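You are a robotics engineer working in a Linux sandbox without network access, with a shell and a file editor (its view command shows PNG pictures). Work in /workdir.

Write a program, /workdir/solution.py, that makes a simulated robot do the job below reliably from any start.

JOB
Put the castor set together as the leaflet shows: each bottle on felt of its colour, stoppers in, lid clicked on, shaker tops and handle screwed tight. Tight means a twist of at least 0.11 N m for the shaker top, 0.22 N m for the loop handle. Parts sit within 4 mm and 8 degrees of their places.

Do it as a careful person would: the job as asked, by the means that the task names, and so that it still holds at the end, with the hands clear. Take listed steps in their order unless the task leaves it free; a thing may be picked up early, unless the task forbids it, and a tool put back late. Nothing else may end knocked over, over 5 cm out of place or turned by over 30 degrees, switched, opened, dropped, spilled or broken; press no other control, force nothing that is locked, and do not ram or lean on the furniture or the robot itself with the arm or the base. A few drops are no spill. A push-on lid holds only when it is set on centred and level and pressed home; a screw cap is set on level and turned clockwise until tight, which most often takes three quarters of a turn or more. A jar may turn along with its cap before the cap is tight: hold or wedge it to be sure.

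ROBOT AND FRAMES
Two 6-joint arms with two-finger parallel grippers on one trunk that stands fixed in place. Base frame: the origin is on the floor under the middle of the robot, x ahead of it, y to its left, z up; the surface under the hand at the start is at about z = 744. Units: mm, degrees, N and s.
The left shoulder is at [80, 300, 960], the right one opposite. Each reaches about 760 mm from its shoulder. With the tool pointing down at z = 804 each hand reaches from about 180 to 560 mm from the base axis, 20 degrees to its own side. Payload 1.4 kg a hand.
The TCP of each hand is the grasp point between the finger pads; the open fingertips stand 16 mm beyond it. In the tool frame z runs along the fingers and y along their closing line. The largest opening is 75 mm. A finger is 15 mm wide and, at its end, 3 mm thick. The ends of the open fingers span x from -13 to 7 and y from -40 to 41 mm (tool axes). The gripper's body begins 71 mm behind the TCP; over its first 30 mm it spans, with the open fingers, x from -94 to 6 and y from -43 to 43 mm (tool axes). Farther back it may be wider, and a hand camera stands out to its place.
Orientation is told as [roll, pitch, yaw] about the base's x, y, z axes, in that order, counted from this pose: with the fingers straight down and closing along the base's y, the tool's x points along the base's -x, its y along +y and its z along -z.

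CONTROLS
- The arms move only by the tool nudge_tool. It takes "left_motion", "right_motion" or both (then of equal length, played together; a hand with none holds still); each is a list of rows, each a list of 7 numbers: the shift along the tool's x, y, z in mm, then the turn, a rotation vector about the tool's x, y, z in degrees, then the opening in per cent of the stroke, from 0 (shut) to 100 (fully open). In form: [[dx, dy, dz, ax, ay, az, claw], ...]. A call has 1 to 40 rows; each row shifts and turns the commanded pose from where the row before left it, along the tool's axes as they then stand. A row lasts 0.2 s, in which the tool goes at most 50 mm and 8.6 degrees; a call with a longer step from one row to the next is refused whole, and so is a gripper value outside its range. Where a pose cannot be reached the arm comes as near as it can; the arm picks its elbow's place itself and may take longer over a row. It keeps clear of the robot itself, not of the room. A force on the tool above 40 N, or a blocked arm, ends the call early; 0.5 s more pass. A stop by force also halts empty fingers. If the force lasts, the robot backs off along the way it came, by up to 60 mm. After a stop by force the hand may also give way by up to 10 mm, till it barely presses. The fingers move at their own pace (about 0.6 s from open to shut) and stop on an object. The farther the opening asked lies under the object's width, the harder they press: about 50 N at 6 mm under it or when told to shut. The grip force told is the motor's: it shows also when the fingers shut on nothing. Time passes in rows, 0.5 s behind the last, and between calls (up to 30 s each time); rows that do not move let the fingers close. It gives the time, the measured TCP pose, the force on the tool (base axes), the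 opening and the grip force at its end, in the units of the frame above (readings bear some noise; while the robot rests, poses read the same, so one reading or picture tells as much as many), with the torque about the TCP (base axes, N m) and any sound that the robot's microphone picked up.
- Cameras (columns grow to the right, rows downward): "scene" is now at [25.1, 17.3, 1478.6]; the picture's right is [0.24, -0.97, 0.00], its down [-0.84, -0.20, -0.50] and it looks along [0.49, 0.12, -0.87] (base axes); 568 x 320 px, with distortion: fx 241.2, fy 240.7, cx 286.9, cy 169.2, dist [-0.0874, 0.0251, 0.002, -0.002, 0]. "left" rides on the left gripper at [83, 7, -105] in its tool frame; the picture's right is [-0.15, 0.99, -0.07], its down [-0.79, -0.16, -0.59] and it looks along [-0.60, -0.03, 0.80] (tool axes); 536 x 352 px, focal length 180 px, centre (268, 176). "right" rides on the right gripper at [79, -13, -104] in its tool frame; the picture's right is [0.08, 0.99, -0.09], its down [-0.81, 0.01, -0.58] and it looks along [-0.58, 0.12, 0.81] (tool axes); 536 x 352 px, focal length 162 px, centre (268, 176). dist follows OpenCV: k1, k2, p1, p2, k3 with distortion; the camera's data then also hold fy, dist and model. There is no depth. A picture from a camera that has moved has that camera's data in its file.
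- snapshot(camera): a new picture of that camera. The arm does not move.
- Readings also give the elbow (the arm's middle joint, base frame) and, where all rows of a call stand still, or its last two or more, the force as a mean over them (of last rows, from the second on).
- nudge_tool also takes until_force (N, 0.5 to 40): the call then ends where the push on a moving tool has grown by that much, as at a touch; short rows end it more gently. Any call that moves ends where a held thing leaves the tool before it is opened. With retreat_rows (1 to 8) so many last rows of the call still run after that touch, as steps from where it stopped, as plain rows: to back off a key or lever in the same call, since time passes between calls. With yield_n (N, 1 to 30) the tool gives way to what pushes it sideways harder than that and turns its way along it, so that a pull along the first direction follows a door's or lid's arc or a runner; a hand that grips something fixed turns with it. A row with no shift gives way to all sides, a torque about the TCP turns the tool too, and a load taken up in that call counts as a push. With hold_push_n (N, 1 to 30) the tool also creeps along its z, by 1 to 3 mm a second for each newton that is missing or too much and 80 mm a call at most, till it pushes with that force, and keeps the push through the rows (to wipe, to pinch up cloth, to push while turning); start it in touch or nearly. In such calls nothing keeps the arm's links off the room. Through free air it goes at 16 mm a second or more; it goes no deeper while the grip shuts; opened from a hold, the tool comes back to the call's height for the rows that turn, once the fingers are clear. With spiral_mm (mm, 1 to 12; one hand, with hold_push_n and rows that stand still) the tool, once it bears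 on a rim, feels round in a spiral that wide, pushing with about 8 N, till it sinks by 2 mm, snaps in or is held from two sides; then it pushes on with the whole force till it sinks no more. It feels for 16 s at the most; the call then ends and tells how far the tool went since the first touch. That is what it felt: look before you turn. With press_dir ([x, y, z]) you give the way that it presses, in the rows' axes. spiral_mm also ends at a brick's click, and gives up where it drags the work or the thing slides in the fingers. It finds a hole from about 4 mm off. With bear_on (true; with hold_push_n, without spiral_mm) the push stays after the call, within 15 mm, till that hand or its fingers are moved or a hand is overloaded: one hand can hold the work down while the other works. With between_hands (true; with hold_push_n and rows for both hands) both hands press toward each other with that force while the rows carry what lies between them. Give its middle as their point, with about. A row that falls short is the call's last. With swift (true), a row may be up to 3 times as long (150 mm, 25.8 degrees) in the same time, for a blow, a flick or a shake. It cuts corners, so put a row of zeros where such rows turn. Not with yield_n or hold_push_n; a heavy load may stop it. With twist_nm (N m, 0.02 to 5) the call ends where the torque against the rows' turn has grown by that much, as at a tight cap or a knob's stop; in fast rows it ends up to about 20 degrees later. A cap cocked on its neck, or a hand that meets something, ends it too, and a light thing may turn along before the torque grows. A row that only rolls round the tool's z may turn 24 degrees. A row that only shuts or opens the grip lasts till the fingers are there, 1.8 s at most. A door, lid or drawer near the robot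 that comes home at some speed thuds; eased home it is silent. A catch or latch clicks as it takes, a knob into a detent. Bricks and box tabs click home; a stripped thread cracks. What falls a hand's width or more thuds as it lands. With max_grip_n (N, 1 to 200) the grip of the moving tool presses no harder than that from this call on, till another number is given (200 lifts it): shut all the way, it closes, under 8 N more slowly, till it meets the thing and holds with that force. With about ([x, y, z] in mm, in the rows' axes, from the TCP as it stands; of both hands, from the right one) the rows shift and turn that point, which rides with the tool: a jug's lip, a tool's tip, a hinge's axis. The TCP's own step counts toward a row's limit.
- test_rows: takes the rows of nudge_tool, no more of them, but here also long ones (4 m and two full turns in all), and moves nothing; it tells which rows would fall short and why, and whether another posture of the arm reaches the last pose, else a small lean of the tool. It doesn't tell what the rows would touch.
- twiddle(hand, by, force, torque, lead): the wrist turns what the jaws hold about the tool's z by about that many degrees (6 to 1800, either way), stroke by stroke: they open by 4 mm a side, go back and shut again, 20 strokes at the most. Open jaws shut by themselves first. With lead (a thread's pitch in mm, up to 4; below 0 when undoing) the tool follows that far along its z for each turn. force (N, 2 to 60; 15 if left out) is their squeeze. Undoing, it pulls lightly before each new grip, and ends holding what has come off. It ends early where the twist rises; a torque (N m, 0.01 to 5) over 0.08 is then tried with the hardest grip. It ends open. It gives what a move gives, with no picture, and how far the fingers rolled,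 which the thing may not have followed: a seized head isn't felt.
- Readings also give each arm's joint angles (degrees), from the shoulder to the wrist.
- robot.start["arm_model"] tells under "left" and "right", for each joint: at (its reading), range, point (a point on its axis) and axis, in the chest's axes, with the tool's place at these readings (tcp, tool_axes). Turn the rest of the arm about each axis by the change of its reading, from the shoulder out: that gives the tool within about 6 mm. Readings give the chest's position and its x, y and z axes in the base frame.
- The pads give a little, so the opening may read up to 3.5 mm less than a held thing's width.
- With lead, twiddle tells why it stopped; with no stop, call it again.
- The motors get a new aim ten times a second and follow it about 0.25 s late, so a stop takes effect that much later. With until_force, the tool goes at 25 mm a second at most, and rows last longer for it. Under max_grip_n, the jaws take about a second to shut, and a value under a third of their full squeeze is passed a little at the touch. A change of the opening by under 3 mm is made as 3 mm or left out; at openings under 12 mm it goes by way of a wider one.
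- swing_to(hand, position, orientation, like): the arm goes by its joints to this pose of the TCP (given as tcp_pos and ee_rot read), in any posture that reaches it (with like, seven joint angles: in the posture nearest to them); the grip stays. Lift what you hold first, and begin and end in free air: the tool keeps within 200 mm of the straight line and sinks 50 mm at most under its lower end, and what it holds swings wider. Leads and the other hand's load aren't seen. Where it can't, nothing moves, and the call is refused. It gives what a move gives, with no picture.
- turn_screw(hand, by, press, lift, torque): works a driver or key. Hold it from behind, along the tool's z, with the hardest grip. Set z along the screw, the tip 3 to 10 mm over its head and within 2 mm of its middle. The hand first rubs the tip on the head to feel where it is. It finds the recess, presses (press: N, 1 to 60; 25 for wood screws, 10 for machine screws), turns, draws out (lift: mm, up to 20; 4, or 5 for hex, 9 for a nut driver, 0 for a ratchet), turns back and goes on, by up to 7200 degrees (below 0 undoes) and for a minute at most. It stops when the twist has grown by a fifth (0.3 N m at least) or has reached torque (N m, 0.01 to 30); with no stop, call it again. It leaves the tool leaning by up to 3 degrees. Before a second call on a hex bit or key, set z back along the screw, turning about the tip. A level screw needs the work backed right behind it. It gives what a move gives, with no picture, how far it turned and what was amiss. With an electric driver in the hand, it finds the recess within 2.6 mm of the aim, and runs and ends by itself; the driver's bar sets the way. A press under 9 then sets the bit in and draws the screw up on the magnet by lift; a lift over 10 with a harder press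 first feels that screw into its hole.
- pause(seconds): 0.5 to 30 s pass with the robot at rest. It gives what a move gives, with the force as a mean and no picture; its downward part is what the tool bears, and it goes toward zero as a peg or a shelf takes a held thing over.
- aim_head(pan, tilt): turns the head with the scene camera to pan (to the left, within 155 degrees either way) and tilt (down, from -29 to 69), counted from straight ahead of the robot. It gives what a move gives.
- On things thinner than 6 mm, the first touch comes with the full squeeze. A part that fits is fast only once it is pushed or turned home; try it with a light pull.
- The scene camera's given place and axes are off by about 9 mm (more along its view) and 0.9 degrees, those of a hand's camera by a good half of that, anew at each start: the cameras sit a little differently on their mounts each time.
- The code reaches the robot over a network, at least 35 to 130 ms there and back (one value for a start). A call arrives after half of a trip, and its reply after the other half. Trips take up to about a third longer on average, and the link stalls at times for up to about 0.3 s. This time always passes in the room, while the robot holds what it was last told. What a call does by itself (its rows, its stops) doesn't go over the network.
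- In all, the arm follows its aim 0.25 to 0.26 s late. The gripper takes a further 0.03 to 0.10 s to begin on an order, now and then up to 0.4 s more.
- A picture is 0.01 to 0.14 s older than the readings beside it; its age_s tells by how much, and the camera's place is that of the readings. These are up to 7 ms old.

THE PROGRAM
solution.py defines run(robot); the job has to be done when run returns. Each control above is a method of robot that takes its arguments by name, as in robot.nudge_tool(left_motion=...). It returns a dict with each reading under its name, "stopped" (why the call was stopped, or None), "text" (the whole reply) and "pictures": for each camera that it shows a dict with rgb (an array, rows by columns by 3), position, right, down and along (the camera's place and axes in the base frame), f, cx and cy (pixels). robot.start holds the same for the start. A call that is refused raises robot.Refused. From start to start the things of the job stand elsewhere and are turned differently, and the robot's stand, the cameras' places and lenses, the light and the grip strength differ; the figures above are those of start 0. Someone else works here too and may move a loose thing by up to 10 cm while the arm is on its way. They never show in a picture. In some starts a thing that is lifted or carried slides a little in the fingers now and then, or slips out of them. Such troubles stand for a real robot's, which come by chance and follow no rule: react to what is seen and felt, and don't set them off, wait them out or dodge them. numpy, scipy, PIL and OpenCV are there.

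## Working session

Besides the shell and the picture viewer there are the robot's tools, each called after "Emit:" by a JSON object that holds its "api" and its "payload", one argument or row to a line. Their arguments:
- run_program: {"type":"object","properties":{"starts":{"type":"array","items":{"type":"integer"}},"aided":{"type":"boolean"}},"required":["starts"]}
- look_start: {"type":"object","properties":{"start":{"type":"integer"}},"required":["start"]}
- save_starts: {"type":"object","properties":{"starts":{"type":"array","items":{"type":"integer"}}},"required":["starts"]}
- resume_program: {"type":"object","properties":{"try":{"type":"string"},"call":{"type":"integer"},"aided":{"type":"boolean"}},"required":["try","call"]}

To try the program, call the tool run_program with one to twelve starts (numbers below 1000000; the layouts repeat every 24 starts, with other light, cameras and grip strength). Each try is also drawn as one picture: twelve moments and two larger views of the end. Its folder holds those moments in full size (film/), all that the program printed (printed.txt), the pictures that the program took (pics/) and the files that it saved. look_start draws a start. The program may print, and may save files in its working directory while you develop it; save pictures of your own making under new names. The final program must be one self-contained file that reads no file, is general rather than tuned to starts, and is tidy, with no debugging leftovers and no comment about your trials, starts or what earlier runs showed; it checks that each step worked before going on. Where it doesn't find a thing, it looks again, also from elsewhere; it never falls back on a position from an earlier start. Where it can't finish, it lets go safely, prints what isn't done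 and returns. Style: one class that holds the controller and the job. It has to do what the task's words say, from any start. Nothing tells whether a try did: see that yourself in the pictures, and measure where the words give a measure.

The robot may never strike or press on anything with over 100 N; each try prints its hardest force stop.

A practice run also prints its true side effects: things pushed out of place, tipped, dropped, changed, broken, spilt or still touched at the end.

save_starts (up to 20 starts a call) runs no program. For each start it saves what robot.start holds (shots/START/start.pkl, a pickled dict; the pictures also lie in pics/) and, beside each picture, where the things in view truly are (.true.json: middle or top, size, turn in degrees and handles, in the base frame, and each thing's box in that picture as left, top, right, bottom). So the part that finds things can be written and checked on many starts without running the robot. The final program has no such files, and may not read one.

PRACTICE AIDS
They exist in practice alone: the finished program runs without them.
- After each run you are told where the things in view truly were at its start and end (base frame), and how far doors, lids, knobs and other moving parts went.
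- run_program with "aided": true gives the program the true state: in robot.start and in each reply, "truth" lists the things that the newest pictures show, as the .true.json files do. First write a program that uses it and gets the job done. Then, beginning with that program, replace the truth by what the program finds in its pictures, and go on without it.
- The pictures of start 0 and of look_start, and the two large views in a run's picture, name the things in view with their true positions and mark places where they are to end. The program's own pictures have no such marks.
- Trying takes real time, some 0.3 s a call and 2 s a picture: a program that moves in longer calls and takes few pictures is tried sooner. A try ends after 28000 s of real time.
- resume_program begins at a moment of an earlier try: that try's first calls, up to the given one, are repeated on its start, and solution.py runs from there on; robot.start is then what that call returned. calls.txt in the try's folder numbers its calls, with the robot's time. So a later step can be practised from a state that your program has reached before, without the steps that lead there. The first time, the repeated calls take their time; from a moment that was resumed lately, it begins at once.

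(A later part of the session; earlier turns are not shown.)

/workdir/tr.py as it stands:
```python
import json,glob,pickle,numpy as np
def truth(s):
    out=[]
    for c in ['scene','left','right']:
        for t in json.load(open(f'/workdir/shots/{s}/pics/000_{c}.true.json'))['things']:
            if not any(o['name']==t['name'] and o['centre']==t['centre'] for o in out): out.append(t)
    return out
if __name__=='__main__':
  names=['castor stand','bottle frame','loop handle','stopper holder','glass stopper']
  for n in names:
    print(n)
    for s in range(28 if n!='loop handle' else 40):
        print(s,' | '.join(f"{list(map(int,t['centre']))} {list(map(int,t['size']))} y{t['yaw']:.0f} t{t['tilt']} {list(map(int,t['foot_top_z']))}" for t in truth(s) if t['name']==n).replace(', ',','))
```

```bash
cd /workdir; python3 - <<'E'
from tr import *
for s in range(24):
    T=truth(s)
    print(s,' '.join(f"{t['name'].split()[0][:4]}{'' if t['name'].split()[0]!='mustard' else 'L'}({t['centre'][0]:.0f},{t['centre'][1]:.0f}{'' if t['tilt']==0 else ' T%d'%t['tilt']})" for t in T if t['name'] not in ['castor stand','bottle frame','loop handle','stopper holder','glass stopper']))
import pickle
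for s in list(range(8))+[24,25,26]:
    d=pickle.load(open(f'shots/{s}/start.pkl','rb'))
    print(s,d['left_tcp_pos'],d['right_tcp_pos'],[(c,p['f'],p['rgb'].shape[:2]) for c,p in d['pictures'].items()],d['pictures']['scene']['position'])
E
python3 - <<'E'
import cv2,numpy as np
im=cv2.imread('/workdir/shots/12/pics/000_scene.png')[0:230,180:480]
a=cv2.resize(im,None,fx=4,fy=4,interpolation=cv2.INTER_CUBIC)
cv2.imwrite('/workdir/v.png',a)
E
```

```text
0 red(384,407) yell(278,338) gree(431,451) whit(252,416) blue(616,405) shak(411,-61) shak(324,-51) mustL(336,132)
1 red(729,247) yell(324,214) gree(322,326) whit(561,222) blue(512,325) shak(432,283) shak(363,-73) mustL(663,224)
2 red(653,85) yell(623,448) gree(281,149) whit(409,297) blue(460,403) shak(675,386) shak(532,548) mustL(446,518)
3 red(379,275) yell(637,454) gree(394,355) whit(424,423) blue(445,306) shak(543,341) shak(657,260) mustL(559,590)
4 red(469,209) yell(355,98) gree(359,269) whit(647,283) blue(567,279) shak(320,12) shak(609,467) mustL(440,413)
5 red(414,320) yell(574,240) gree(580,483) whit(349,150) blue(511,263) shak(391,34) shak(377,417) mustL(331,205)
6 red(325,344) yell(392,402) gree(365,156) whit(527,306) blue(402,283) shak(447,239) shak(314,193) mustL(327,458)
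7 red(603,169) yell(479,373) gree(544,308) whit(663,102) blue(491,447) shak(571,364) shak(391,387) mustL(406,267)
8 red(469,152) yell(495,406) gree(352,397) whit(652,43) blue(393,132) shak(412,393) shak(523,97) mustL(300,25)
9 red(670,371) yell(496,463) gree(332,102) whit(661,291) blue(395,180) shak(385,32) shak(391,383) mustL(575,252)
10 red(347,432) yell(619,469) gree(554,220) whit(581,296) blue(408,601) shak(262,352) shak(298,608) mustL(288,413)
11 red(438,237) yell(556,181) gree(305,265) whit(390,258) blue(533,245) shak(638,411) shak(475,431) mustL(562,311)
12 red(698,186) yell(572,266) gree(367,36) whit(654,-38) blue(449,385) shak(426,145) shak(505,223) mustL(623,178)
13 red(312,426) yell(553,188) gree(316,257) whit(564,425) blue(523,235) shak(631,274) shak(313,77) mustL(452,259)
14 red(258,454) yell(439,476) gree(262,314) whit(324,537) blue(637,514) shak(501,549) shak(301,244) mustL(521,618)
15 red(622,363) yell(565,318) gree(791,286) whit(322,-1) blue(444,242) shak(390,124) shak(378,176) mustL(708,176)
16 red(381,344) yell(252,417) gree(598,348) whit(413,448) blue(258,326) shak(345,505) shak(415,549) mustL(592,285)
17 red(386,445) yell(477,274) gree(559,251) whit(352,250) blue(327,94) shak(334,146) shak(504,-99) mustL(318,-105)
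18 red(438,212) yell(528,289) gree(713,55) whit(338,79) blue(510,179) shak(324,-35) shak(412,374) mustL(373,301) leaf(383,806)
19 red(545,176) yell(598,12) gree(268,250) whit(611,103) blue(337,364) shak(331,-72) shak(280,179) mustL(330,109)
20 red(557,293) yell(713,96) gree(525,78) whit(688,204) blue(485,193) shak(464,273) shak(733,305) mustL(440,43) leaf(460,785)
21 red(412,101) yell(441,168) gree(500,82) whit(615,-195) blue(506,-31) shak(395,6) shak(316,-64) mustL(598,102)
22 red(335,288) yell(312,195) gree(415,471) whit(523,519) blue(489,428) shak(304,85) shak(325,412) mustL(340,22)
23 red(555,344) yell(259,521) gree(374,443) whit(298,337) blue(406,322) shak(454,463) shak(254,393) mustL(354,545)
0 [322.3, 308.5, 986.6] [307.4, -305.8, 982.9] [('scene', 241.2, (320, 568)), ('right', 161.8, (352, 536)), ('left', 180.1, (352, 536))] [  25.1   17.3 1478.6]
1 [316.4, 244.2, 987.7] [287.0, -422.6, 983.9] [('scene', 206.3, (320, 568)), ('right', 154.5, (352, 536)), ('left', 165.2, (352, 536))] [  34.4    5.4 1486.4]
2 [308.7, 321.8, 1020.0] [269.8, -13.2, 985.0] [('scene', 222.7, (320, 568)), ('right', 160.6, (352, 536)), ('left', 184.7, (352, 536))] [  17.8   14.1 1471.8]
3 [177.9, 524.7, 977.5] [271.8, 18.4, 979.3] [('scene', 269.5, (320, 568)), ('right', 178.1, (352, 536)), ('left', 180.0, (352, 536))] [  24.5   20.9 1478.9]
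4 [246.5, 478.2, 973.9] [306.9, -129.6, 1012.0] [('scene', 243.9, (320, 568)), ('right', 171.9, (352, 536)), ('left', 155.5, (352, 536))] [  36.3    2.  1488.5]
5 [348.6, 243.5, 973.5] [266.9, -60.4, 1014.2] [('scene', 250.4, (320, 568)), ('right', 190.3, (352, 536)), ('left', 162.8, (352, 536))] [  21.9   15.5 1475.3]
6 [314.5, 242.1, 965.0] [269.1, -35.4, 965.5] [('scene', 282.9, (320, 568)), ('right', 167.6, (352, 536)), ('left', 189.8, (352, 536))] [  27.8    4.4 1479.3]
7 [264.5, 373.0, 983.1] [311.1, -357.7, 980.2] [('scene', 211.2, (320, 568)), ('right', 161.1, (352, 536)), ('left', 157.9, (352, 536))] [  34.9    3.8 1487. ]
24 [308.4, 253.5, 986.0] [307.4, -302.3, 982.4] [('scene', 280.8, (320, 568)), ('right', 168.8, (352, 536)), ('left', 168.3, (352, 536))] [  25.    18.2 1478.8]
25 [309.0, 251.8, 987.3] [287.4, -423.9, 983.5] [('scene', 272.1, (320, 568)), ('right', 167.3, (352, 536)), ('left', 187.3, (352, 536))] [  30.6    3.9 1482.1]
26 [268.2, 296.3, 983.1] [269.9, 5.7, 985.1] [('scene', 235.1, (320, 568)), ('right', 190.0, (352, 536)), ('left', 174.7, (352, 536))] [  28.2    3.8 1479.7]
```

View /workdir/v.png

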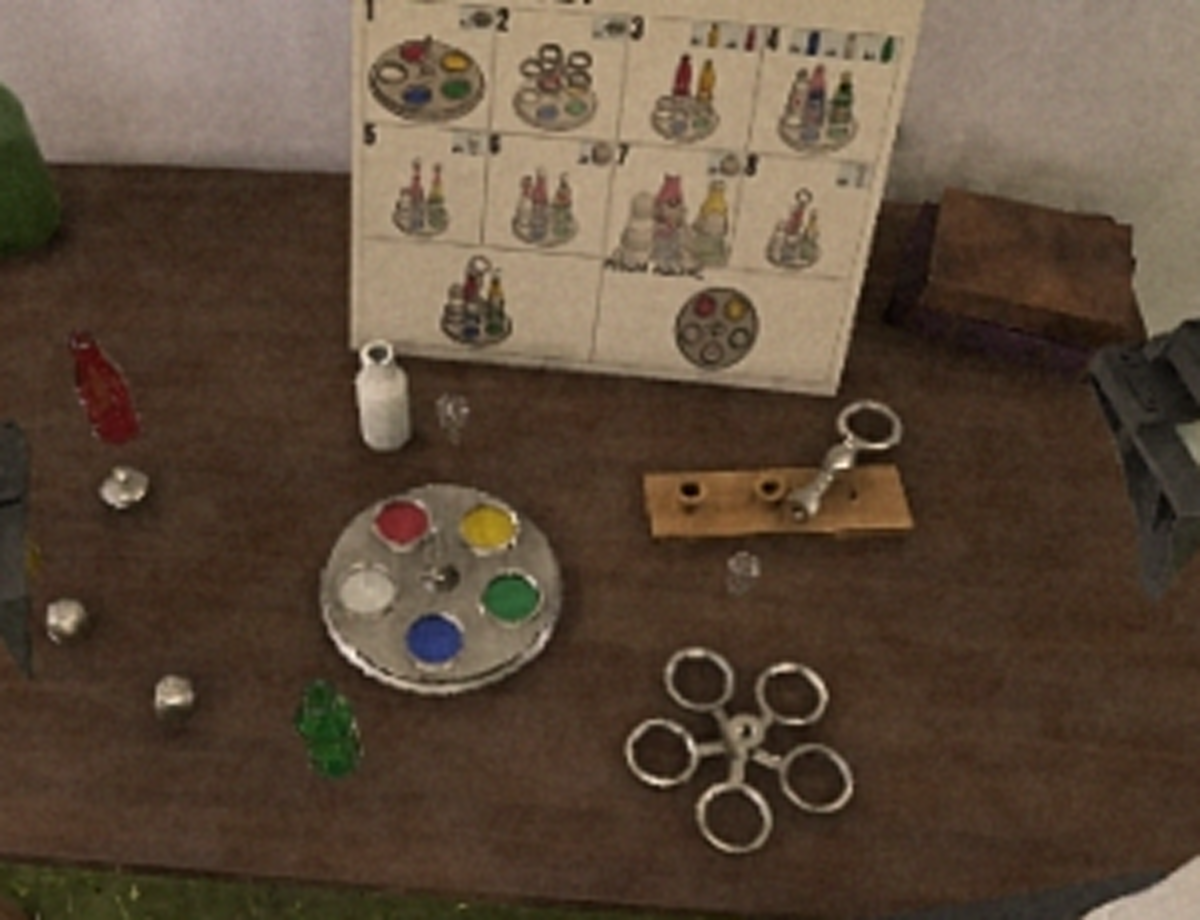

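```bash
mkdir -p /workdir/dev; cd /workdir; cat > dev/base.py <<'E'
import time, pickle, os
import numpy as np, cv2
from scipy.spatial.transform import Rotation as Rot
from scipy.optimize import least_squares
DOWN=np.diag([-1.,1.,-1.])
def rv(v): return cv2.Rodrigues(np.radians(np.asarray(v,float)))[0]
def lg(R): return np.degrees(Rot.from_matrix(R).as_rotvec())
def tool_R(az,tilt,roll=0):
    return rv([0,0,az])@rv([0,-tilt,0])@DOWN@rv([0,0,roll])
def eul2R(e): return Rot.from_euler('xyz',e,degrees=True).as_matrix()@DOWN
def R2eul(R): return Rot.from_matrix(R@DOWN).as_euler('xyz',degrees=True)
J=[0,1,3,4,5,6]
class Arm:
    def __init__(s,m,chest=(0,0,960.)):
        s.at=np.array(m['at'])[J]; s.rng=np.array(m['range'])[J]
        s.pt=np.array(m['point'])[J]+chest; s.ax=np.array(m['axis'])[J]; s.ax/=np.linalg.norm(s.ax,axis=1)[:,None]
        s.tcp=np.array(m['tcp'])+chest; s.R=np.array(m['tool_axes']).T
    def fk(s,q,full=False):
        R=np.eye(3);t=np.zeros(3);P=[];A=[]
        for i in range(6):
            P.append(R@s.pt[i]+t);A.append(R@s.ax[i])
            Ri=rv(s.ax[i]*(q[i]-s.at[i]))
            t=t+R@(s.pt[i]-Ri@s.pt[i]);R=R@Ri
        p=R@s.tcp+t
        if full: return p,R@s.R,np.array(P),np.array(A)
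        return p,R@s.R
    def ik(s,p,R,q):
        q=np.array(q,float)
        for it in range(60):
            pp,RR,P,A=s.fk(q,True)
            e=np.r_[p-pp,np.radians(lg(R@RR.T))*200]
            if np.linalg.norm(e)<0.05: return q,True
            Jm=np.c_[np.cross(A,pp-P),A*200].T
            dq=np.degrees(np.linalg.solve(Jm.T@Jm+25*np.eye(6),Jm.T@e))
            q=np.clip(q+dq*min(1,20/np.abs(dq).max()),s.rng[:,0],s.rng[:,1])
        return q,False
class X:
    def __init__(s,robot):
        s.r=robot; s.last=robot.start; s.log=[]
        s.cmd={h:s.pose(h) for h in ('left','right')}
        s.claw={h:s.last[h+'_grip_width']/.75 for h in s.cmd}
        s.rec('start',robot.start)
    def rec(s,tag,r,pic=None):
        s.last=r
        d={k:v for k,v in r.items() if k!='pictures'}; d['tag']=tag; d['cmd']=dict(s.cmd)
        if pic: d['pic']=dict(r['pictures'][pic]); d['cam']=pic
        s.log.append(d)
    def pose(s,h): return np.array(s.last[h+'_tcp_pos']),eul2R(s.last[h+'_ee_rot'])
    def rows(s,h,p,R,step=40,astep=7):
        p0,R0=s.cmd[h]; w=lg(R0.T@R); n=max(1,int(np.ceil(max(np.linalg.norm(p-p0)/step,np.linalg.norm(w)/astep))))
        return [[*map(float,(R0@rv(w*i/n)).T@(p-p0)/n),*map(float,w/n),min(100,s.claw[h])] for i in range(n)]
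    def move(s,h,p,R=None,claw=None,step=40,astep=7,pr=True,**k):
        p=np.array(p,float)
        if R is None: R=s.cmd[h][1]
        if claw is not None: s.claw[h]=claw
        t=time.time()
        r=s.r.nudge_tool(**{h+'_motion':s.rows(h,p,R,step,astep)},**k); s.cmd[h]=(p,R); s.rec('move',r)
        pm,Rm=s.pose(h)
        if pr: print(h,'t',r['time_s'],'rt %.1f'%(time.time()-t),'p',p.round(0),'err',(pm-p).round(1),lg(Rm@R.T).round(1),'F',r[h+'_wrist_force'],r[h+'_wrist_torque'],r[h+'_grip_width'],r['stopped'])
        return r
    def snap(s,c):
        r=s.r.snapshot(camera=c); s.rec('snap',r,c); return r['pictures'][c]
    def save(s): pickle.dump(s.log,open('log.pkl','wb'))
E
cat > dev/e1.py <<'E'
def run(robot):
    x=X(robot)
    print(os.cpu_count(),os.getcwd())
    t=time.time(); a=np.random.rand(1000,1000); a@a; print('mm',time.time()-t)
    r=x.move('left',[330,300,950],tool_R(0,0)); print(r['text'],list(r.keys()),list(r['pictures'].keys()))
    x.move('left',[330,300,950]); x.move('left',[330,300,950])
    for i in range(6): x.move('left',[330,301+i,950])
    for i in range(6): x.move('left',[330,305-2*i,950])
    for i in range(6): x.move('left',[332+2*i,295,950])
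    for i in range(6): x.move('left',[342,295,948-2*i])
    t=time.time();x.snap('left');print('snap',time.time()-t, x.last['time_s'])
    for p,az,tl in [((600,160,960),-5,40),((720,150,960),-5,55),((730,100,900),-5,55),((730,220,900),-5,55),((730,40,960),-5,55),((550,200,960),-10,20),((500,175,880),-10,0),((430,175,870),-10,20),((400,175,900),-10,30)]:
        x.move('left',p,tool_R(az,tl)); x.snap('left')
    x.move('left',[350,300,980],tool_R(0,0))
    for p,az,tl in [((400,-186,860),10,0),((390,-186,810),10,0),((340,-186,810),10,30),((400,-61,830),30,0),((400,-65,800),30,20),((490,-217,830),10,10),((590,-20,830),25,35),((600,-190,840),10,30)]:
        x.move('right',p,tool_R(az,tl)); x.snap('right')
    x.save()
E
cat dev/base.py dev/e1.py > solution.py
```

```text
(no output)
```

Emit:
{"api": "run_program", "payload": {
  "starts": [0],
  "aided": true
}}

```text
start 0: the program crashed; ended at 21 s after 28 calls; force stops 0; side effects: none; picture: runs/004_start0/film.png
truly, at the start (base frame, mm): castor stand middle [485.0, 175.0, 788.0], turned 105.0 degrees; bottle frame middle [377.0, -186.0, 759.0], turned 10.0 degrees; red vinegar bottle middle [384.0, 407.0, 800.0], turned 62.0 degrees; yellow oil bottle middle [278.0, 338.0, 800.0], turned -9.0 degrees; green pepper shaker middle [431.0, 451.0, 792.0], turned 131.0 degrees; white salt shaker middle [252.0, 416.0, 792.0], turned 66.0 degrees; blue mustard jar middle [616.0, 405.0, 788.0], turned -3.0 degrees; glass stopper middle [642.0, -122.0, 767.0], turned 47.0 degrees; glass stopper middle [503.0, -217.0, 767.0], turned -47.0 degrees; shaker top middle [411.0, -61.0, 756.0], turned 122.0 degrees; shaker top middle [324.0, -51.0, 756.0], turned -51.0 degrees; mustard lid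 middle [336.0, 132.0, 761.0], turned -24.0 degrees; loop handle middle [619.0, -1.0, 755.0], turned -53.0 degrees; stopper holder middle [605.0, -198.0, 759.0], turned -52.0 degrees
truly, at the end (base frame, mm): castor stand middle [485.0, 175.0, 788.0], turned 105.0 degrees; bottle frame middle [377.0, -186.0, 759.0], turned 10.0 degrees; red vinegar bottle middle [384.0, 407.0, 800.0], turned 62.0 degrees; yellow oil bottle middle [278.0, 338.0, 800.0], turned -9.0 degrees; green pepper shaker middle [431.0, 451.0, 792.0], turned 131.0 degrees; white salt shaker middle [252.0, 416.0, 792.0], turned 66.0 degrees; blue mustard jar middle [616.0, 405.0, 788.0], turned -3.0 degrees; glass stopper middle [642.0, -122.0, 767.0], turned 47.0 degrees; glass stopper middle [503.0, -217.0, 767.0], turned -47.0 degrees; shaker top middle [411.0, -61.0, 756.0], turned 122.0 degrees; shaker top middle [324.0, -51.0, 756.0], turned -51.0 degrees; mustard lid middle [336.0, 132.0, 761.0], turned -24.0 degrees; loop handle middle [619.0, -1.0, 755.0], turned -53.0 degrees; stopper holder middle [605.0, -198.0, 759.0], turned -52.0 degrees
2, 0.02, -0.01] 75.0 None
left t 9.2 rt 0.4 p [330. 301. 950.] err [-0.7  1.7  6. ] [-0.  -0.6 -0.4] F [0.3, -0.5, 0.2] [0.03, 0.05, -0.07] 75.0 None
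left t 9.9 rt 0.4 p [330. 299. 950.] err [-0.8  2.8  5.9] [-0.  -0.6 -0.4] F [-0.4, 1.1, 1.2] [0.03, 0.07, -0.08] 75.0 None
left t 10.7 rt 0.4 p [330. 297. 950.] err [-0.6  3.1  6. ] [-0.  -0.6 -0.4] F [-0.2, 0.9, 1.9] [0.0, 0.05, -0.04] 75.0 None
left t 11.5 rt 0.5 p [330. 295. 950.] err [-0.8  2.9  5.9] [-0.  -0.6 -0.5] F [-1.0, 0.7, 0.6] [-0.01, 0.05, -0.07] 75.0 None
left t 12.2 rt 0.4 p [332. 295. 950.] err [-2.8  3.   5.8] [-0.  -0.6 -0.4] F [-1.1, 1.2, 1.2] [0.05, 0.05, -0.07] 75.0 None
left t 13.0 rt 0.4 p [334. 295. 950.] err [-4.9  3.   3.9] [ 0.   0.  -0.4] F [-3.1, 0.6, -0.4] [-0.02, 0.07, -0.08] 75.0 None
left t 13.8 rt 0.4 p [336. 295. 950.] err [-6.7  2.4  2.4] [ 0.   0.2 -0.4] F [-3.5, 0.7, -1.7] [-0.03, 0.03, -0.09] 75.0 None
left t 14.5 rt 0.4 p [338. 295. 950.] err [-8.7  2.4  0. ] [ 0.   0.8 -0.4] F [-4.6, 0.5, -1.4] [0.02, 0.04, -0.05] 75.0 None
left t 15.2 rt 0.4 p [340. 295. 950.] err [-8.5  2.6  0.4] [ 0.   0.6 -0.4] F [-5.0, 1.0, -1.2] [0.01, 0.05, -0.06] 75.0 None
left t 16.0 rt 0.4 p [342. 295. 950.] err [-8.1  2.6  1. ] [ 0.   0.4 -0.4] F [-4.5, 0.9, -2.0] [0.03, 0.02, -0.08] 75.0 None
left t 16.8 rt 0.5 p [342. 295. 948.] err [-7.8  2.5  2.1] [ 0.   0.5 -0.4] F [-4.2, 1.1, -1.4] [0.0, 0.05, -0.03] 75.0 None
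left t 17.6 rt 0.4 p [342. 295. 946.] err [-7.3  2.5  3.5] [ 0.   0.5 -0.4] F [-2.5, 0.7, -0.1] [-0.01, 0.04, -0.03] 75.0 None
left t 18.4 rt 0.4 p [342. 295. 944.] err [-5.7  2.5  4.5] [ 0.   0.2 -0.4] F [-3.5, 1.3, -0.6] [0.0, 0.07, -0.04] 75.0 None
left t 19.1 rt 0.4 p [342. 295. 942.] err [-4.3  2.3  5.8] [-0.  -0.1 -0.4] F [-1.8, 0.7, 0.0] [-0.03, 0.08, -0.07] 75.0 None
left t 20.0 rt 0.4 p [342. 295. 940.] err [-3.3  2.3  7.1] [-0.  -0.2 -0.4] F [-1.8, 0.3, 0.4] [-0.01, 0.09, -0.03] 75.0 None
left t 20.7 rt 0.4 p [342. 295. 938.] err [-0.8  2.6  8.2] [-0.  -0.7 -0.4] F [-0.4, 0.8, 2.2] [0.0, 0.07, -0.02] 75.0 None
Traceback (most recent call last):
  File "solution.py", line 74, in run
    t=time.time();x.snap('left');print('snap',time.time()-t, x.last['time_s'])
                                                             ~~~~~~^^^^^^^^^^
KeyError: 'time_s'
```

```bash
cd /workdir; head -40 runs/004_start0/printed.txt | cut -c1-600; ls -R runs/004_start0 | head -40; sed -i "s/; s.rec('snap',r,c)/; s.rec('snap',{**s.last,**r},c)/" dev/base.py; cat dev/base.py dev/e1.py > solution.py
```

```text
2 /workdir/runs/004_start0
mm 0.07781481742858887
left t 0.9 rt 0.5 p [330. 300. 950.] err [-5.8  3.   7.3] [ 0.   0.6 -0.8] F [0.3, 0.5, 1.4] [0.01, 0.09, -0.03] 75.0 None
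time_s: 0.9
left_tcp_pos: [324.2, 303.0, 957.3]
left_ee_rot: [0.0, 0.6, -0.8]
left_wrist_force: [0.3, 0.5, 1.4]
left_wrist_torque: [0.01, 0.09, -0.03]
left_grip_width: 75.0
left_grip_force: 0.0
left_joint angles: [-0.5, 8.7, 0.0, 100.5, 71.4, 90.0, -1.2]
left_elbow: [120.0, 300.1, 1221.0]
right_tcp_pos: [307.4, -306.0, 982.9]
right_ee_rot: [-1.0, -0.6, 0.3]
right_wrist_force: [0.8, 0.4, 0.5]
right_wrist_torque: [0.03, 0.04, 0.03]
right_grip_width: 75.0
right_grip_force: 0.0
right_joint angles: [-0.6, 3.6, 0.0, 100.1, 75.6, 91.0, -0.8]
right_elbow: [97.0, -300.1, 1223.0]
left joints allow a turn about the tool's z of: [120.0, -120.0]
chest position: [0.2, 0.1, 960.1]
chest axes: [[1.0, 0.0, -0.0001], [0.0, 1.0, 0.0], [0.0001, 0.0, 1.0]]
head pan, tilt: [13.6, 59.9] ['stopped', 'text', 'time_s', 'left_tcp_pos', 'left_ee_rot', 'left_wrist_force', 'left_wrist_torque', 'left_grip_width', 'left_grip_force', 'left_joint angles', 'left_elbow', 'right_tcp_pos', 'right_ee_rot', 'right_wrist_force', 'right_wrist_torque', 'right_grip_width', 'right_grip_force', 'right_joint angles', 'right_elbow', "left joints allow a turn about the tool's z of", 'chest position', 'chest axes', 'head pan, tilt', 'truth', 'pictures'] []
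left t 1.6 rt 0.4 p [330. 300. 950.] err [-0.8  2.6  6.4] [-0.  -0.5 -0.4] F [0.9, 1.5, 2.3] [0.02, 0.07, -0.06] 75.0 None
left t 2.4 rt 0.4 p [330. 300. 950.] err [-0.5  2.6  6.3] [-0.  -0.6 -0.4] F [0.3, 1.6, 1.0] [0.02, 0.04, -0.06] 75.0 None
left t 3.1 rt 0.4 p [330. 301. 950.] err [-0.4  1.7  6.3] [-0.  -0.6 -0.4] F [0.7, 0.8, 1.2] [0.03, 0.09, -0.01] 75.0 None
left t 3.9 rt 0.4 p [330. 302. 950.] err [-0.4  0.9  6.3] [-0.  -0.6 -0.4] F [0.8, 0.0, 2.2] [0.01, 0.08, -0.02] 75.0 None
left t 4.7 rt 0.4 p [330. 303. 950.] err [-0.4  0.2  6.1] [-0.  -0.7 -0.3] F [1.4, -0.3, 2.1] [-0.02, 0.05, -0.02] 75.0 None
left t 5.4 rt 0.4 p [330. 304. 950.] err [-0.4 -0.5  6.1] [-0.  -0.6 -0.2] F [0.3, 0.1, 1.4] [0.01, 0.05, -0.02] 75.0 None
left t 6.2 rt 0.6 p [330. 305. 950.] err [-0.4 -0.9  6.2] [-0.  -0.6 -0.1] F [0.9, -0.8, 2.1] [0.01, 0.05, 0.0] 75.0 None
left t 6.9 rt 0.4 p [330. 306. 950.] err [-0.8 -1.7  5.8] [ 0.1 -0.6 -0.1] F [1.1, -0.5, 2.3] [-0.01, 0.02, 0.04] 75.0 None
left t 7.7 rt 0.4 p [330. 305. 950.] err [-0.8 -0.7  5.8] [-0.  -0.6 -0.1] F [1.1, -0.6, 1.6] [-0.03, 0.05, 0.01] 75.0 None
left t 8.4 rt 0.4 p [330. 303. 950.] err [-0.7  0.5  6. ] [-0.  -0.6 -0.3] F [-0.1, 0.5, 1.8] [-0.02, 0.02, -0.01] 75.0 None
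left t 9.2 rt 0.4 p [330. 301. 950.] err [-0.7  1.7  6. ] [-0.  -0.6 -0.4] F [0.3, -0.5, 0.2] [0.03, 0.05, -0.07] 75.0 None
left t 9.9 rt 0.4 p [330. 299. 950.] err [-0.8  2.8  5.9] [-0.  -0.6 -0.4] F [-0.4, 1.1, 1.2] [0.03, 0.07, -0.08] 75.0 None
left t 10.7 rt 0.4 p [330. 297. 950.] err [-0.6  3.1  6. ] [-0.  -0.6 -0.4] F [-0.2, 0.9, 1.9] [0.0, 0.05, -0.04] 75.0 None
left t 11.5 rt 0.5 p [330. 295. 950.] err [-0.8  2.9  5.9] [-0.  -0.6 -0.5] F [-1.0, 0.7, 0.6] [-0.01, 0.05, -0.07] 75.0 None
left t 12.2 rt 0.4 p [332. 295. 950.] err [-2.8  3.   5.8] [-0.  -0.6 -0.4] F [-1.1, 1.2, 1.2] [0.05, 0.05, -0.07] 75.0 None
left t 13.0 rt 0.4 p [334. 295. 950.] err [-4.9  3.   3.9] [ 0.   0.  -0.4] F [-3.1, 0.6, -0.4] [-0.02, 0.07, -0.08] 75.0 None
runs/004_start0:
calls.txt
film
film.png
pics
printed.txt
solution.py

runs/004_start0/film:
00_0s.png
01_0s.png
02_5s.png
03_5s.png
04_5s.png
05_11s.png
06_11s.png
07_16s.png
08_16s.png
09_16s.png
10_21s.png
11_21s.png

runs/004_start0/pics:
000_left.json
000_left.png
000_right.json
000_right.png
000_scene.json
000_scene.png
031_left.json
031_left.png
```

Emit:
{"api": "run_program", "payload": {
  "starts": [0],
  "aided": true
}}

```text
start 0: the program ran to its end; ended at 48 s after 63 calls; force stops 0; side effects: none; picture: runs/005_start0/film.png
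truly, at the start (base frame, mm): castor stand middle [485.0, 175.0, 788.0], turned 105.0 degrees; bottle frame middle [377.0, -186.0, 759.0], turned 10.0 degrees; red vinegar bottle middle [384.0, 407.0, 800.0], turned 62.0 degrees; yellow oil bottle middle [278.0, 338.0, 800.0], turned -9.0 degrees; green pepper shaker middle [431.0, 451.0, 792.0], turned 131.0 degrees; white salt shaker middle [252.0, 416.0, 792.0], turned 66.0 degrees; blue mustard jar middle [616.0, 405.0, 788.0], turned -3.0 degrees; glass stopper middle [642.0, -122.0, 767.0], turned 47.0 degrees; glass stopper middle [503.0, -217.0, 767.0], turned -47.0 degrees; shaker top middle [411.0, -61.0, 756.0], turned 122.0 degrees; shaker top middle [324.0, -51.0, 756.0], turned -51.0 degrees; mustard lid middle [336.0, 132.0, 761.0], turned -24.0 degrees; loop handle middle [619.0, -1.0, 755.0], turned -53.0 degrees; stopper holder middle [605.0, -198.0, 759.0], turned -52.0 degrees
truly, at the end (base frame, mm): castor stand middle [485.0, 175.0, 788.0], turned 105.0 degrees; bottle frame middle [377.0, -186.0, 759.0], turned 10.0 degrees; red vinegar bottle middle [384.0, 407.0, 800.0], turned 62.0 degrees; yellow oil bottle middle [278.0, 338.0, 800.0], turned -9.0 degrees; green pepper shaker middle [431.0, 451.0, 792.0], turned 131.0 degrees; white salt shaker middle [252.0, 416.0, 792.0], turned 66.0 degrees; blue mustard jar middle [616.0, 405.0, 788.0], turned -3.0 degrees; glass stopper middle [642.0, -122.0, 767.0], turned 47.0 degrees; glass stopper middle [503.0, -217.0, 767.0], turned -47.0 degrees; shaker top middle [411.0, -61.0, 756.0], turned 122.0 degrees; shaker top middle [324.0, -51.0, 756.0], turned -51.0 degrees; mustard lid middle [336.0, 132.0, 761.0], turned -24.0 degrees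; loop handle middle [619.0, -1.0, 755.0], turned -53.0 degrees; stopper holder middle [605.0, -198.0, 759.0], turned -52.0 degrees; old brown book middle [882.0, -357.0, 792.0], turned -100.0 degrees; leaflet middle [786.0, 94.0, 876.0], turned -85.0 degrees
01, 0.09, -0.03] 75.0 None
left t 20.7 rt 0.4 p [342. 295. 938.] err [-0.2  2.2  9.3] [-0.  -0.9 -0.4] F [0.1, 1.6, 1.7] [0.01, 0.08, -0.02] 75.0 None
snap 0.3963661193847656 20.7
left t 23.0 rt 1.2 p [600. 160. 960.] err [-11.    0.2   2.2] [-0.3  1.7 -1.1] F [-6.8, 2.2, -1.2] [0.02, 0.08, -0.04] 75.0 None
left t 24.4 rt 0.8 p [720. 150. 960.] err [ 0.2 -7.5 11.8] [-1.8 -1.6 -0.7] F [-4.8, 1.6, -1.3] [-0.14, -0.07, -0.05] 75.0 None
left t 25.4 rt 0.5 p [730. 100. 900.] err [-13.8  17.8  16.8] [ 0.   2.1 -1.4] F [-0.9, 0.0, 0.2] [0.01, 0.12, -0.05] 75.0 None
left t 26.7 rt 0.7 p [730. 220. 900.] err [-7.3 29.6  6.8] [0.4 1.8 2.7] F [11.1, -0.3, 1.7] [-0.07, 0.12, 0.07] 75.0 None
left t 27.9 rt 0.7 p [730.  40. 960.] err [ -2.8 101.7   9. ] [-0.9 -3.  -2.3] F [-3.4, 0.7, -0.1] [-0.03, -0.08, -0.11] 75.0 None
left t 30.1 rt 1.1 p [550. 200. 960.] err [  1.3 110.3 -20. ] [ 0.8 -0.6  1.3] F [6.9, 0.2, 0.7] [0.09, -0.08, 0.06] 75.0 None
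left t 31.4 rt 0.7 p [500. 175. 880.] err [  0.2 108.1  -3.4] [-1.3 -2.7 -0.7] F [-1.9, 0.1, 0.9] [-0.09, -0.09, -0.06] 75.0 None
left t 32.6 rt 0.7 p [430. 175. 870.] err [-20.8 112.8 -16.6] [ 1.6  4.6 -0.4] F [3.1, -0.1, -0.4] [0.12, 0.07, 0.01] 75.0 None
left t 33.6 rt 0.6 p [400. 175. 900.] err [ -7.9 111.3 -11.5] [ 1.4  1.6 -0.4] F [4.3, -1.3, 1.5] [0.06, 0.11, 0.0] 75.0 None
left t 35.2 rt 0.8 p [350. 300. 980.] err [  2.4 105.9 -12.1] [-0.4 -3.9  0.8] F [-4.2, -1.5, -2.3] [-0.12, -0.11, 0.08] 75.0 None
right t 36.8 rt 0.9 p [ 400. -186.  860.] err [-11.4  -8.1   3.2] [-0.8  1.2  0.7] F [-4.6, -1.9, -0.3] [-0.05, 0.12, 0.05] 75.0 None
right t 37.8 rt 0.6 p [ 390. -186.  810.] err [-2.7 -6.9  9.7] [-0.6  0.7  0.2] F [-0.3, -1.2, 1.6] [-0.05, 0.08, 0.05] 75.0 None
right t 39.4 rt 0.9 p [ 340. -186.  810.] err [-12.2  -4.9  -8.7] [-1.   4.3  0.9] F [4.1, -0.1, -0.8] [0.0, 0.09, 0.07] 75.0 None
right t 41.2 rt 1.0 p [400. -61. 830.] err [14.6  2.6  4.3] [ 1.7 -4.3 -1.8] F [-5.1, -3.5, 0.3] [0.01, -0.09, -0.03] 75.0 None
right t 42.4 rt 0.7 p [400. -65. 800.] err [-13.6 -11.  -12.2] [-2.1  4.9 -0.9] F [4.8, 1.9, -2.0] [0.04, 0.12, -0.02] 75.0 None
right t 44.0 rt 0.9 p [ 490. -217.  830.] err [8.6 0.9 7. ] [-0.  -3.5 -1.1] F [-6.2, -1.6, -0.4] [0.08, -0.05, -0.03] 75.0 None
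right t 45.9 rt 1.0 p [590. -20. 830.] err [-7.3 -1.3  6. ] [0.1 1.5 0.4] F [-6.7, -4.1, -0.3] [-0.02, 0.12, 0.05] 75.0 None
right t 47.5 rt 0.8 p [ 600. -190.  840.] err [  5.7   1.2 -13.7] [-0.   0.1 -0.8] F [6.6, 1.7, -1.7] [0.13, -0.09, -0.03] 75.0 None
```

```bash
cd /workdir; cat > dev/util.py <<'E'
import pickle,cv2,numpy as np,glob,sys
sys.path.insert(0,'/workdir/dev')
def load(n):
    d=sorted(glob.glob(f'/workdir/runs/{n:03d}_*'))[0]
    return pickle.load(open(d+'/log.pkl','rb'))
def mont(ims,cols,out='/workdir/v.png',scale=1,label=True):
    h=max(i.shape[0] for i in ims);w=max(i.shape[1] for i in ims)
    o=[]
    for k,i in enumerate(ims):
        c=np.zeros((h,w,3),np.uint8);c[:i.shape[0],:i.shape[1]]=i if i.ndim==3 else i[...,None]
        if scale!=1:c=cv2.resize(c,None,fx=scale,fy=scale,interpolation=cv2.INTER_CUBIC if scale>1 else cv2.INTER_AREA)
        if label: cv2.putText(c,str(k if label is True else label[k]),(3,14),0,0.5,(255,255,0),1)
        o.append(c)
    while len(o)%cols:o.append(o[0]*0)
    cv2.imwrite(out,np.vstack([np.hstack(o[r:r+cols]) for r in range(0,len(o),cols)])[...,::-1])
E
cd dev; python3 - <<'E'
from util import *
L=load(5)
for d in L[29:42]:
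    if d['tag']=='move':
        print([l for l in d['text'].split('\n') if not l.startswith(('right','chest','head','left_wr','left_grip','left_el'))],d['stopped'])
ims=[d['pic']['rgb'] for d in L if 'pic' in d]
mont([cv2.rotate(i,cv2.ROTATE_180) for i in ims[1:5]],2,scale=1.6)
mont(ims[10:],3,'/workdir/v2.png',1.2)
E
```

```text
['time_s: 23.0', 'left_tcp_pos: [589.0, 160.2, 962.2]', 'left_ee_rot: [-0.6, -38.3, -5.7]', 'left_joint angles: [15.9, 37.8, 0.0, 63.8, 40.5, 95.8, 8.1]', "left joints allow a turn about the tool's z of: [130.0, -110.0]"] None
['time_s: 24.4', 'left_tcp_pos: [720.2, 142.5, 971.8]', 'left_ee_rot: [-3.0, -56.7, -3.2]', 'left_joint angles: [14.6, 66.7, 0.0, 19.5, 37.3, 96.5, 6.3]', "left joints allow a turn about the tool's z of: [40.0, -110.0]"] None
['time_s: 25.4', 'left_tcp_pos: [716.2, 117.8, 916.8]', 'left_ee_rot: [-0.3, -52.9, -6.2]', 'left_joint angles: [17.1, 74.1, 0.0, 14.7, 38.7, 98.4, 6.7]', 'left hand out of reach, approached as far as the arm can: row 2 (row 2: the arm is stretched; short by 30.0 mm and 0.0 degrees)', "left joints allow a turn about the tool's z of: [120.0, -10.0]"] None
['time_s: 26.7', 'left_tcp_pos: [722.7, 249.6, 906.8]', 'left_ee_rot: [0.4, -53.2, -2.6]', 'left_joint angles: [4.8, 59.1, 0.0, 46.8, 20.9, 92.2, 1.3]', "left joints allow a turn about the tool's z of: [120.0, -120.0]"] None
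['time_s: 27.9', 'left_tcp_pos: [727.2, 141.7, 969.0]', 'left_ee_rot: [-1.0, -58.1, -6.5]', 'left_joint angles: [14.5, 68.3, 0.0, 18.0, 35.9, 95.8, 4.2]', 'left hand out of reach, approached as far as the arm can: row 3 (row 3: the arm is stretched; short by 19.0 mm and 0.0 degrees)', "left joints allow a turn about the tool's z of: [120.0, -20.0]"] None
['time_s: 30.1', 'left_tcp_pos: [551.3, 310.3, 940.0]', 'left_ee_rot: [1.0, -20.5, -9.0]', 'left_joint angles: [-1.2, 42.2, 0.0, 56.0, 61.4, 87.5, -9.5]', "left joints allow a turn about the tool's z of: [110.0, -130.0]"] None
['time_s: 31.4', 'left_tcp_pos: [500.2, 283.1, 876.6]', 'left_ee_rot: [-0.8, -2.9, -10.7]', 'left_joint angles: [2.5, 49.4, 0.0, 57.4, 70.5, 88.8, -8.2]', "left joints allow a turn about the tool's z of: [110.0, -130.0]"] None
```

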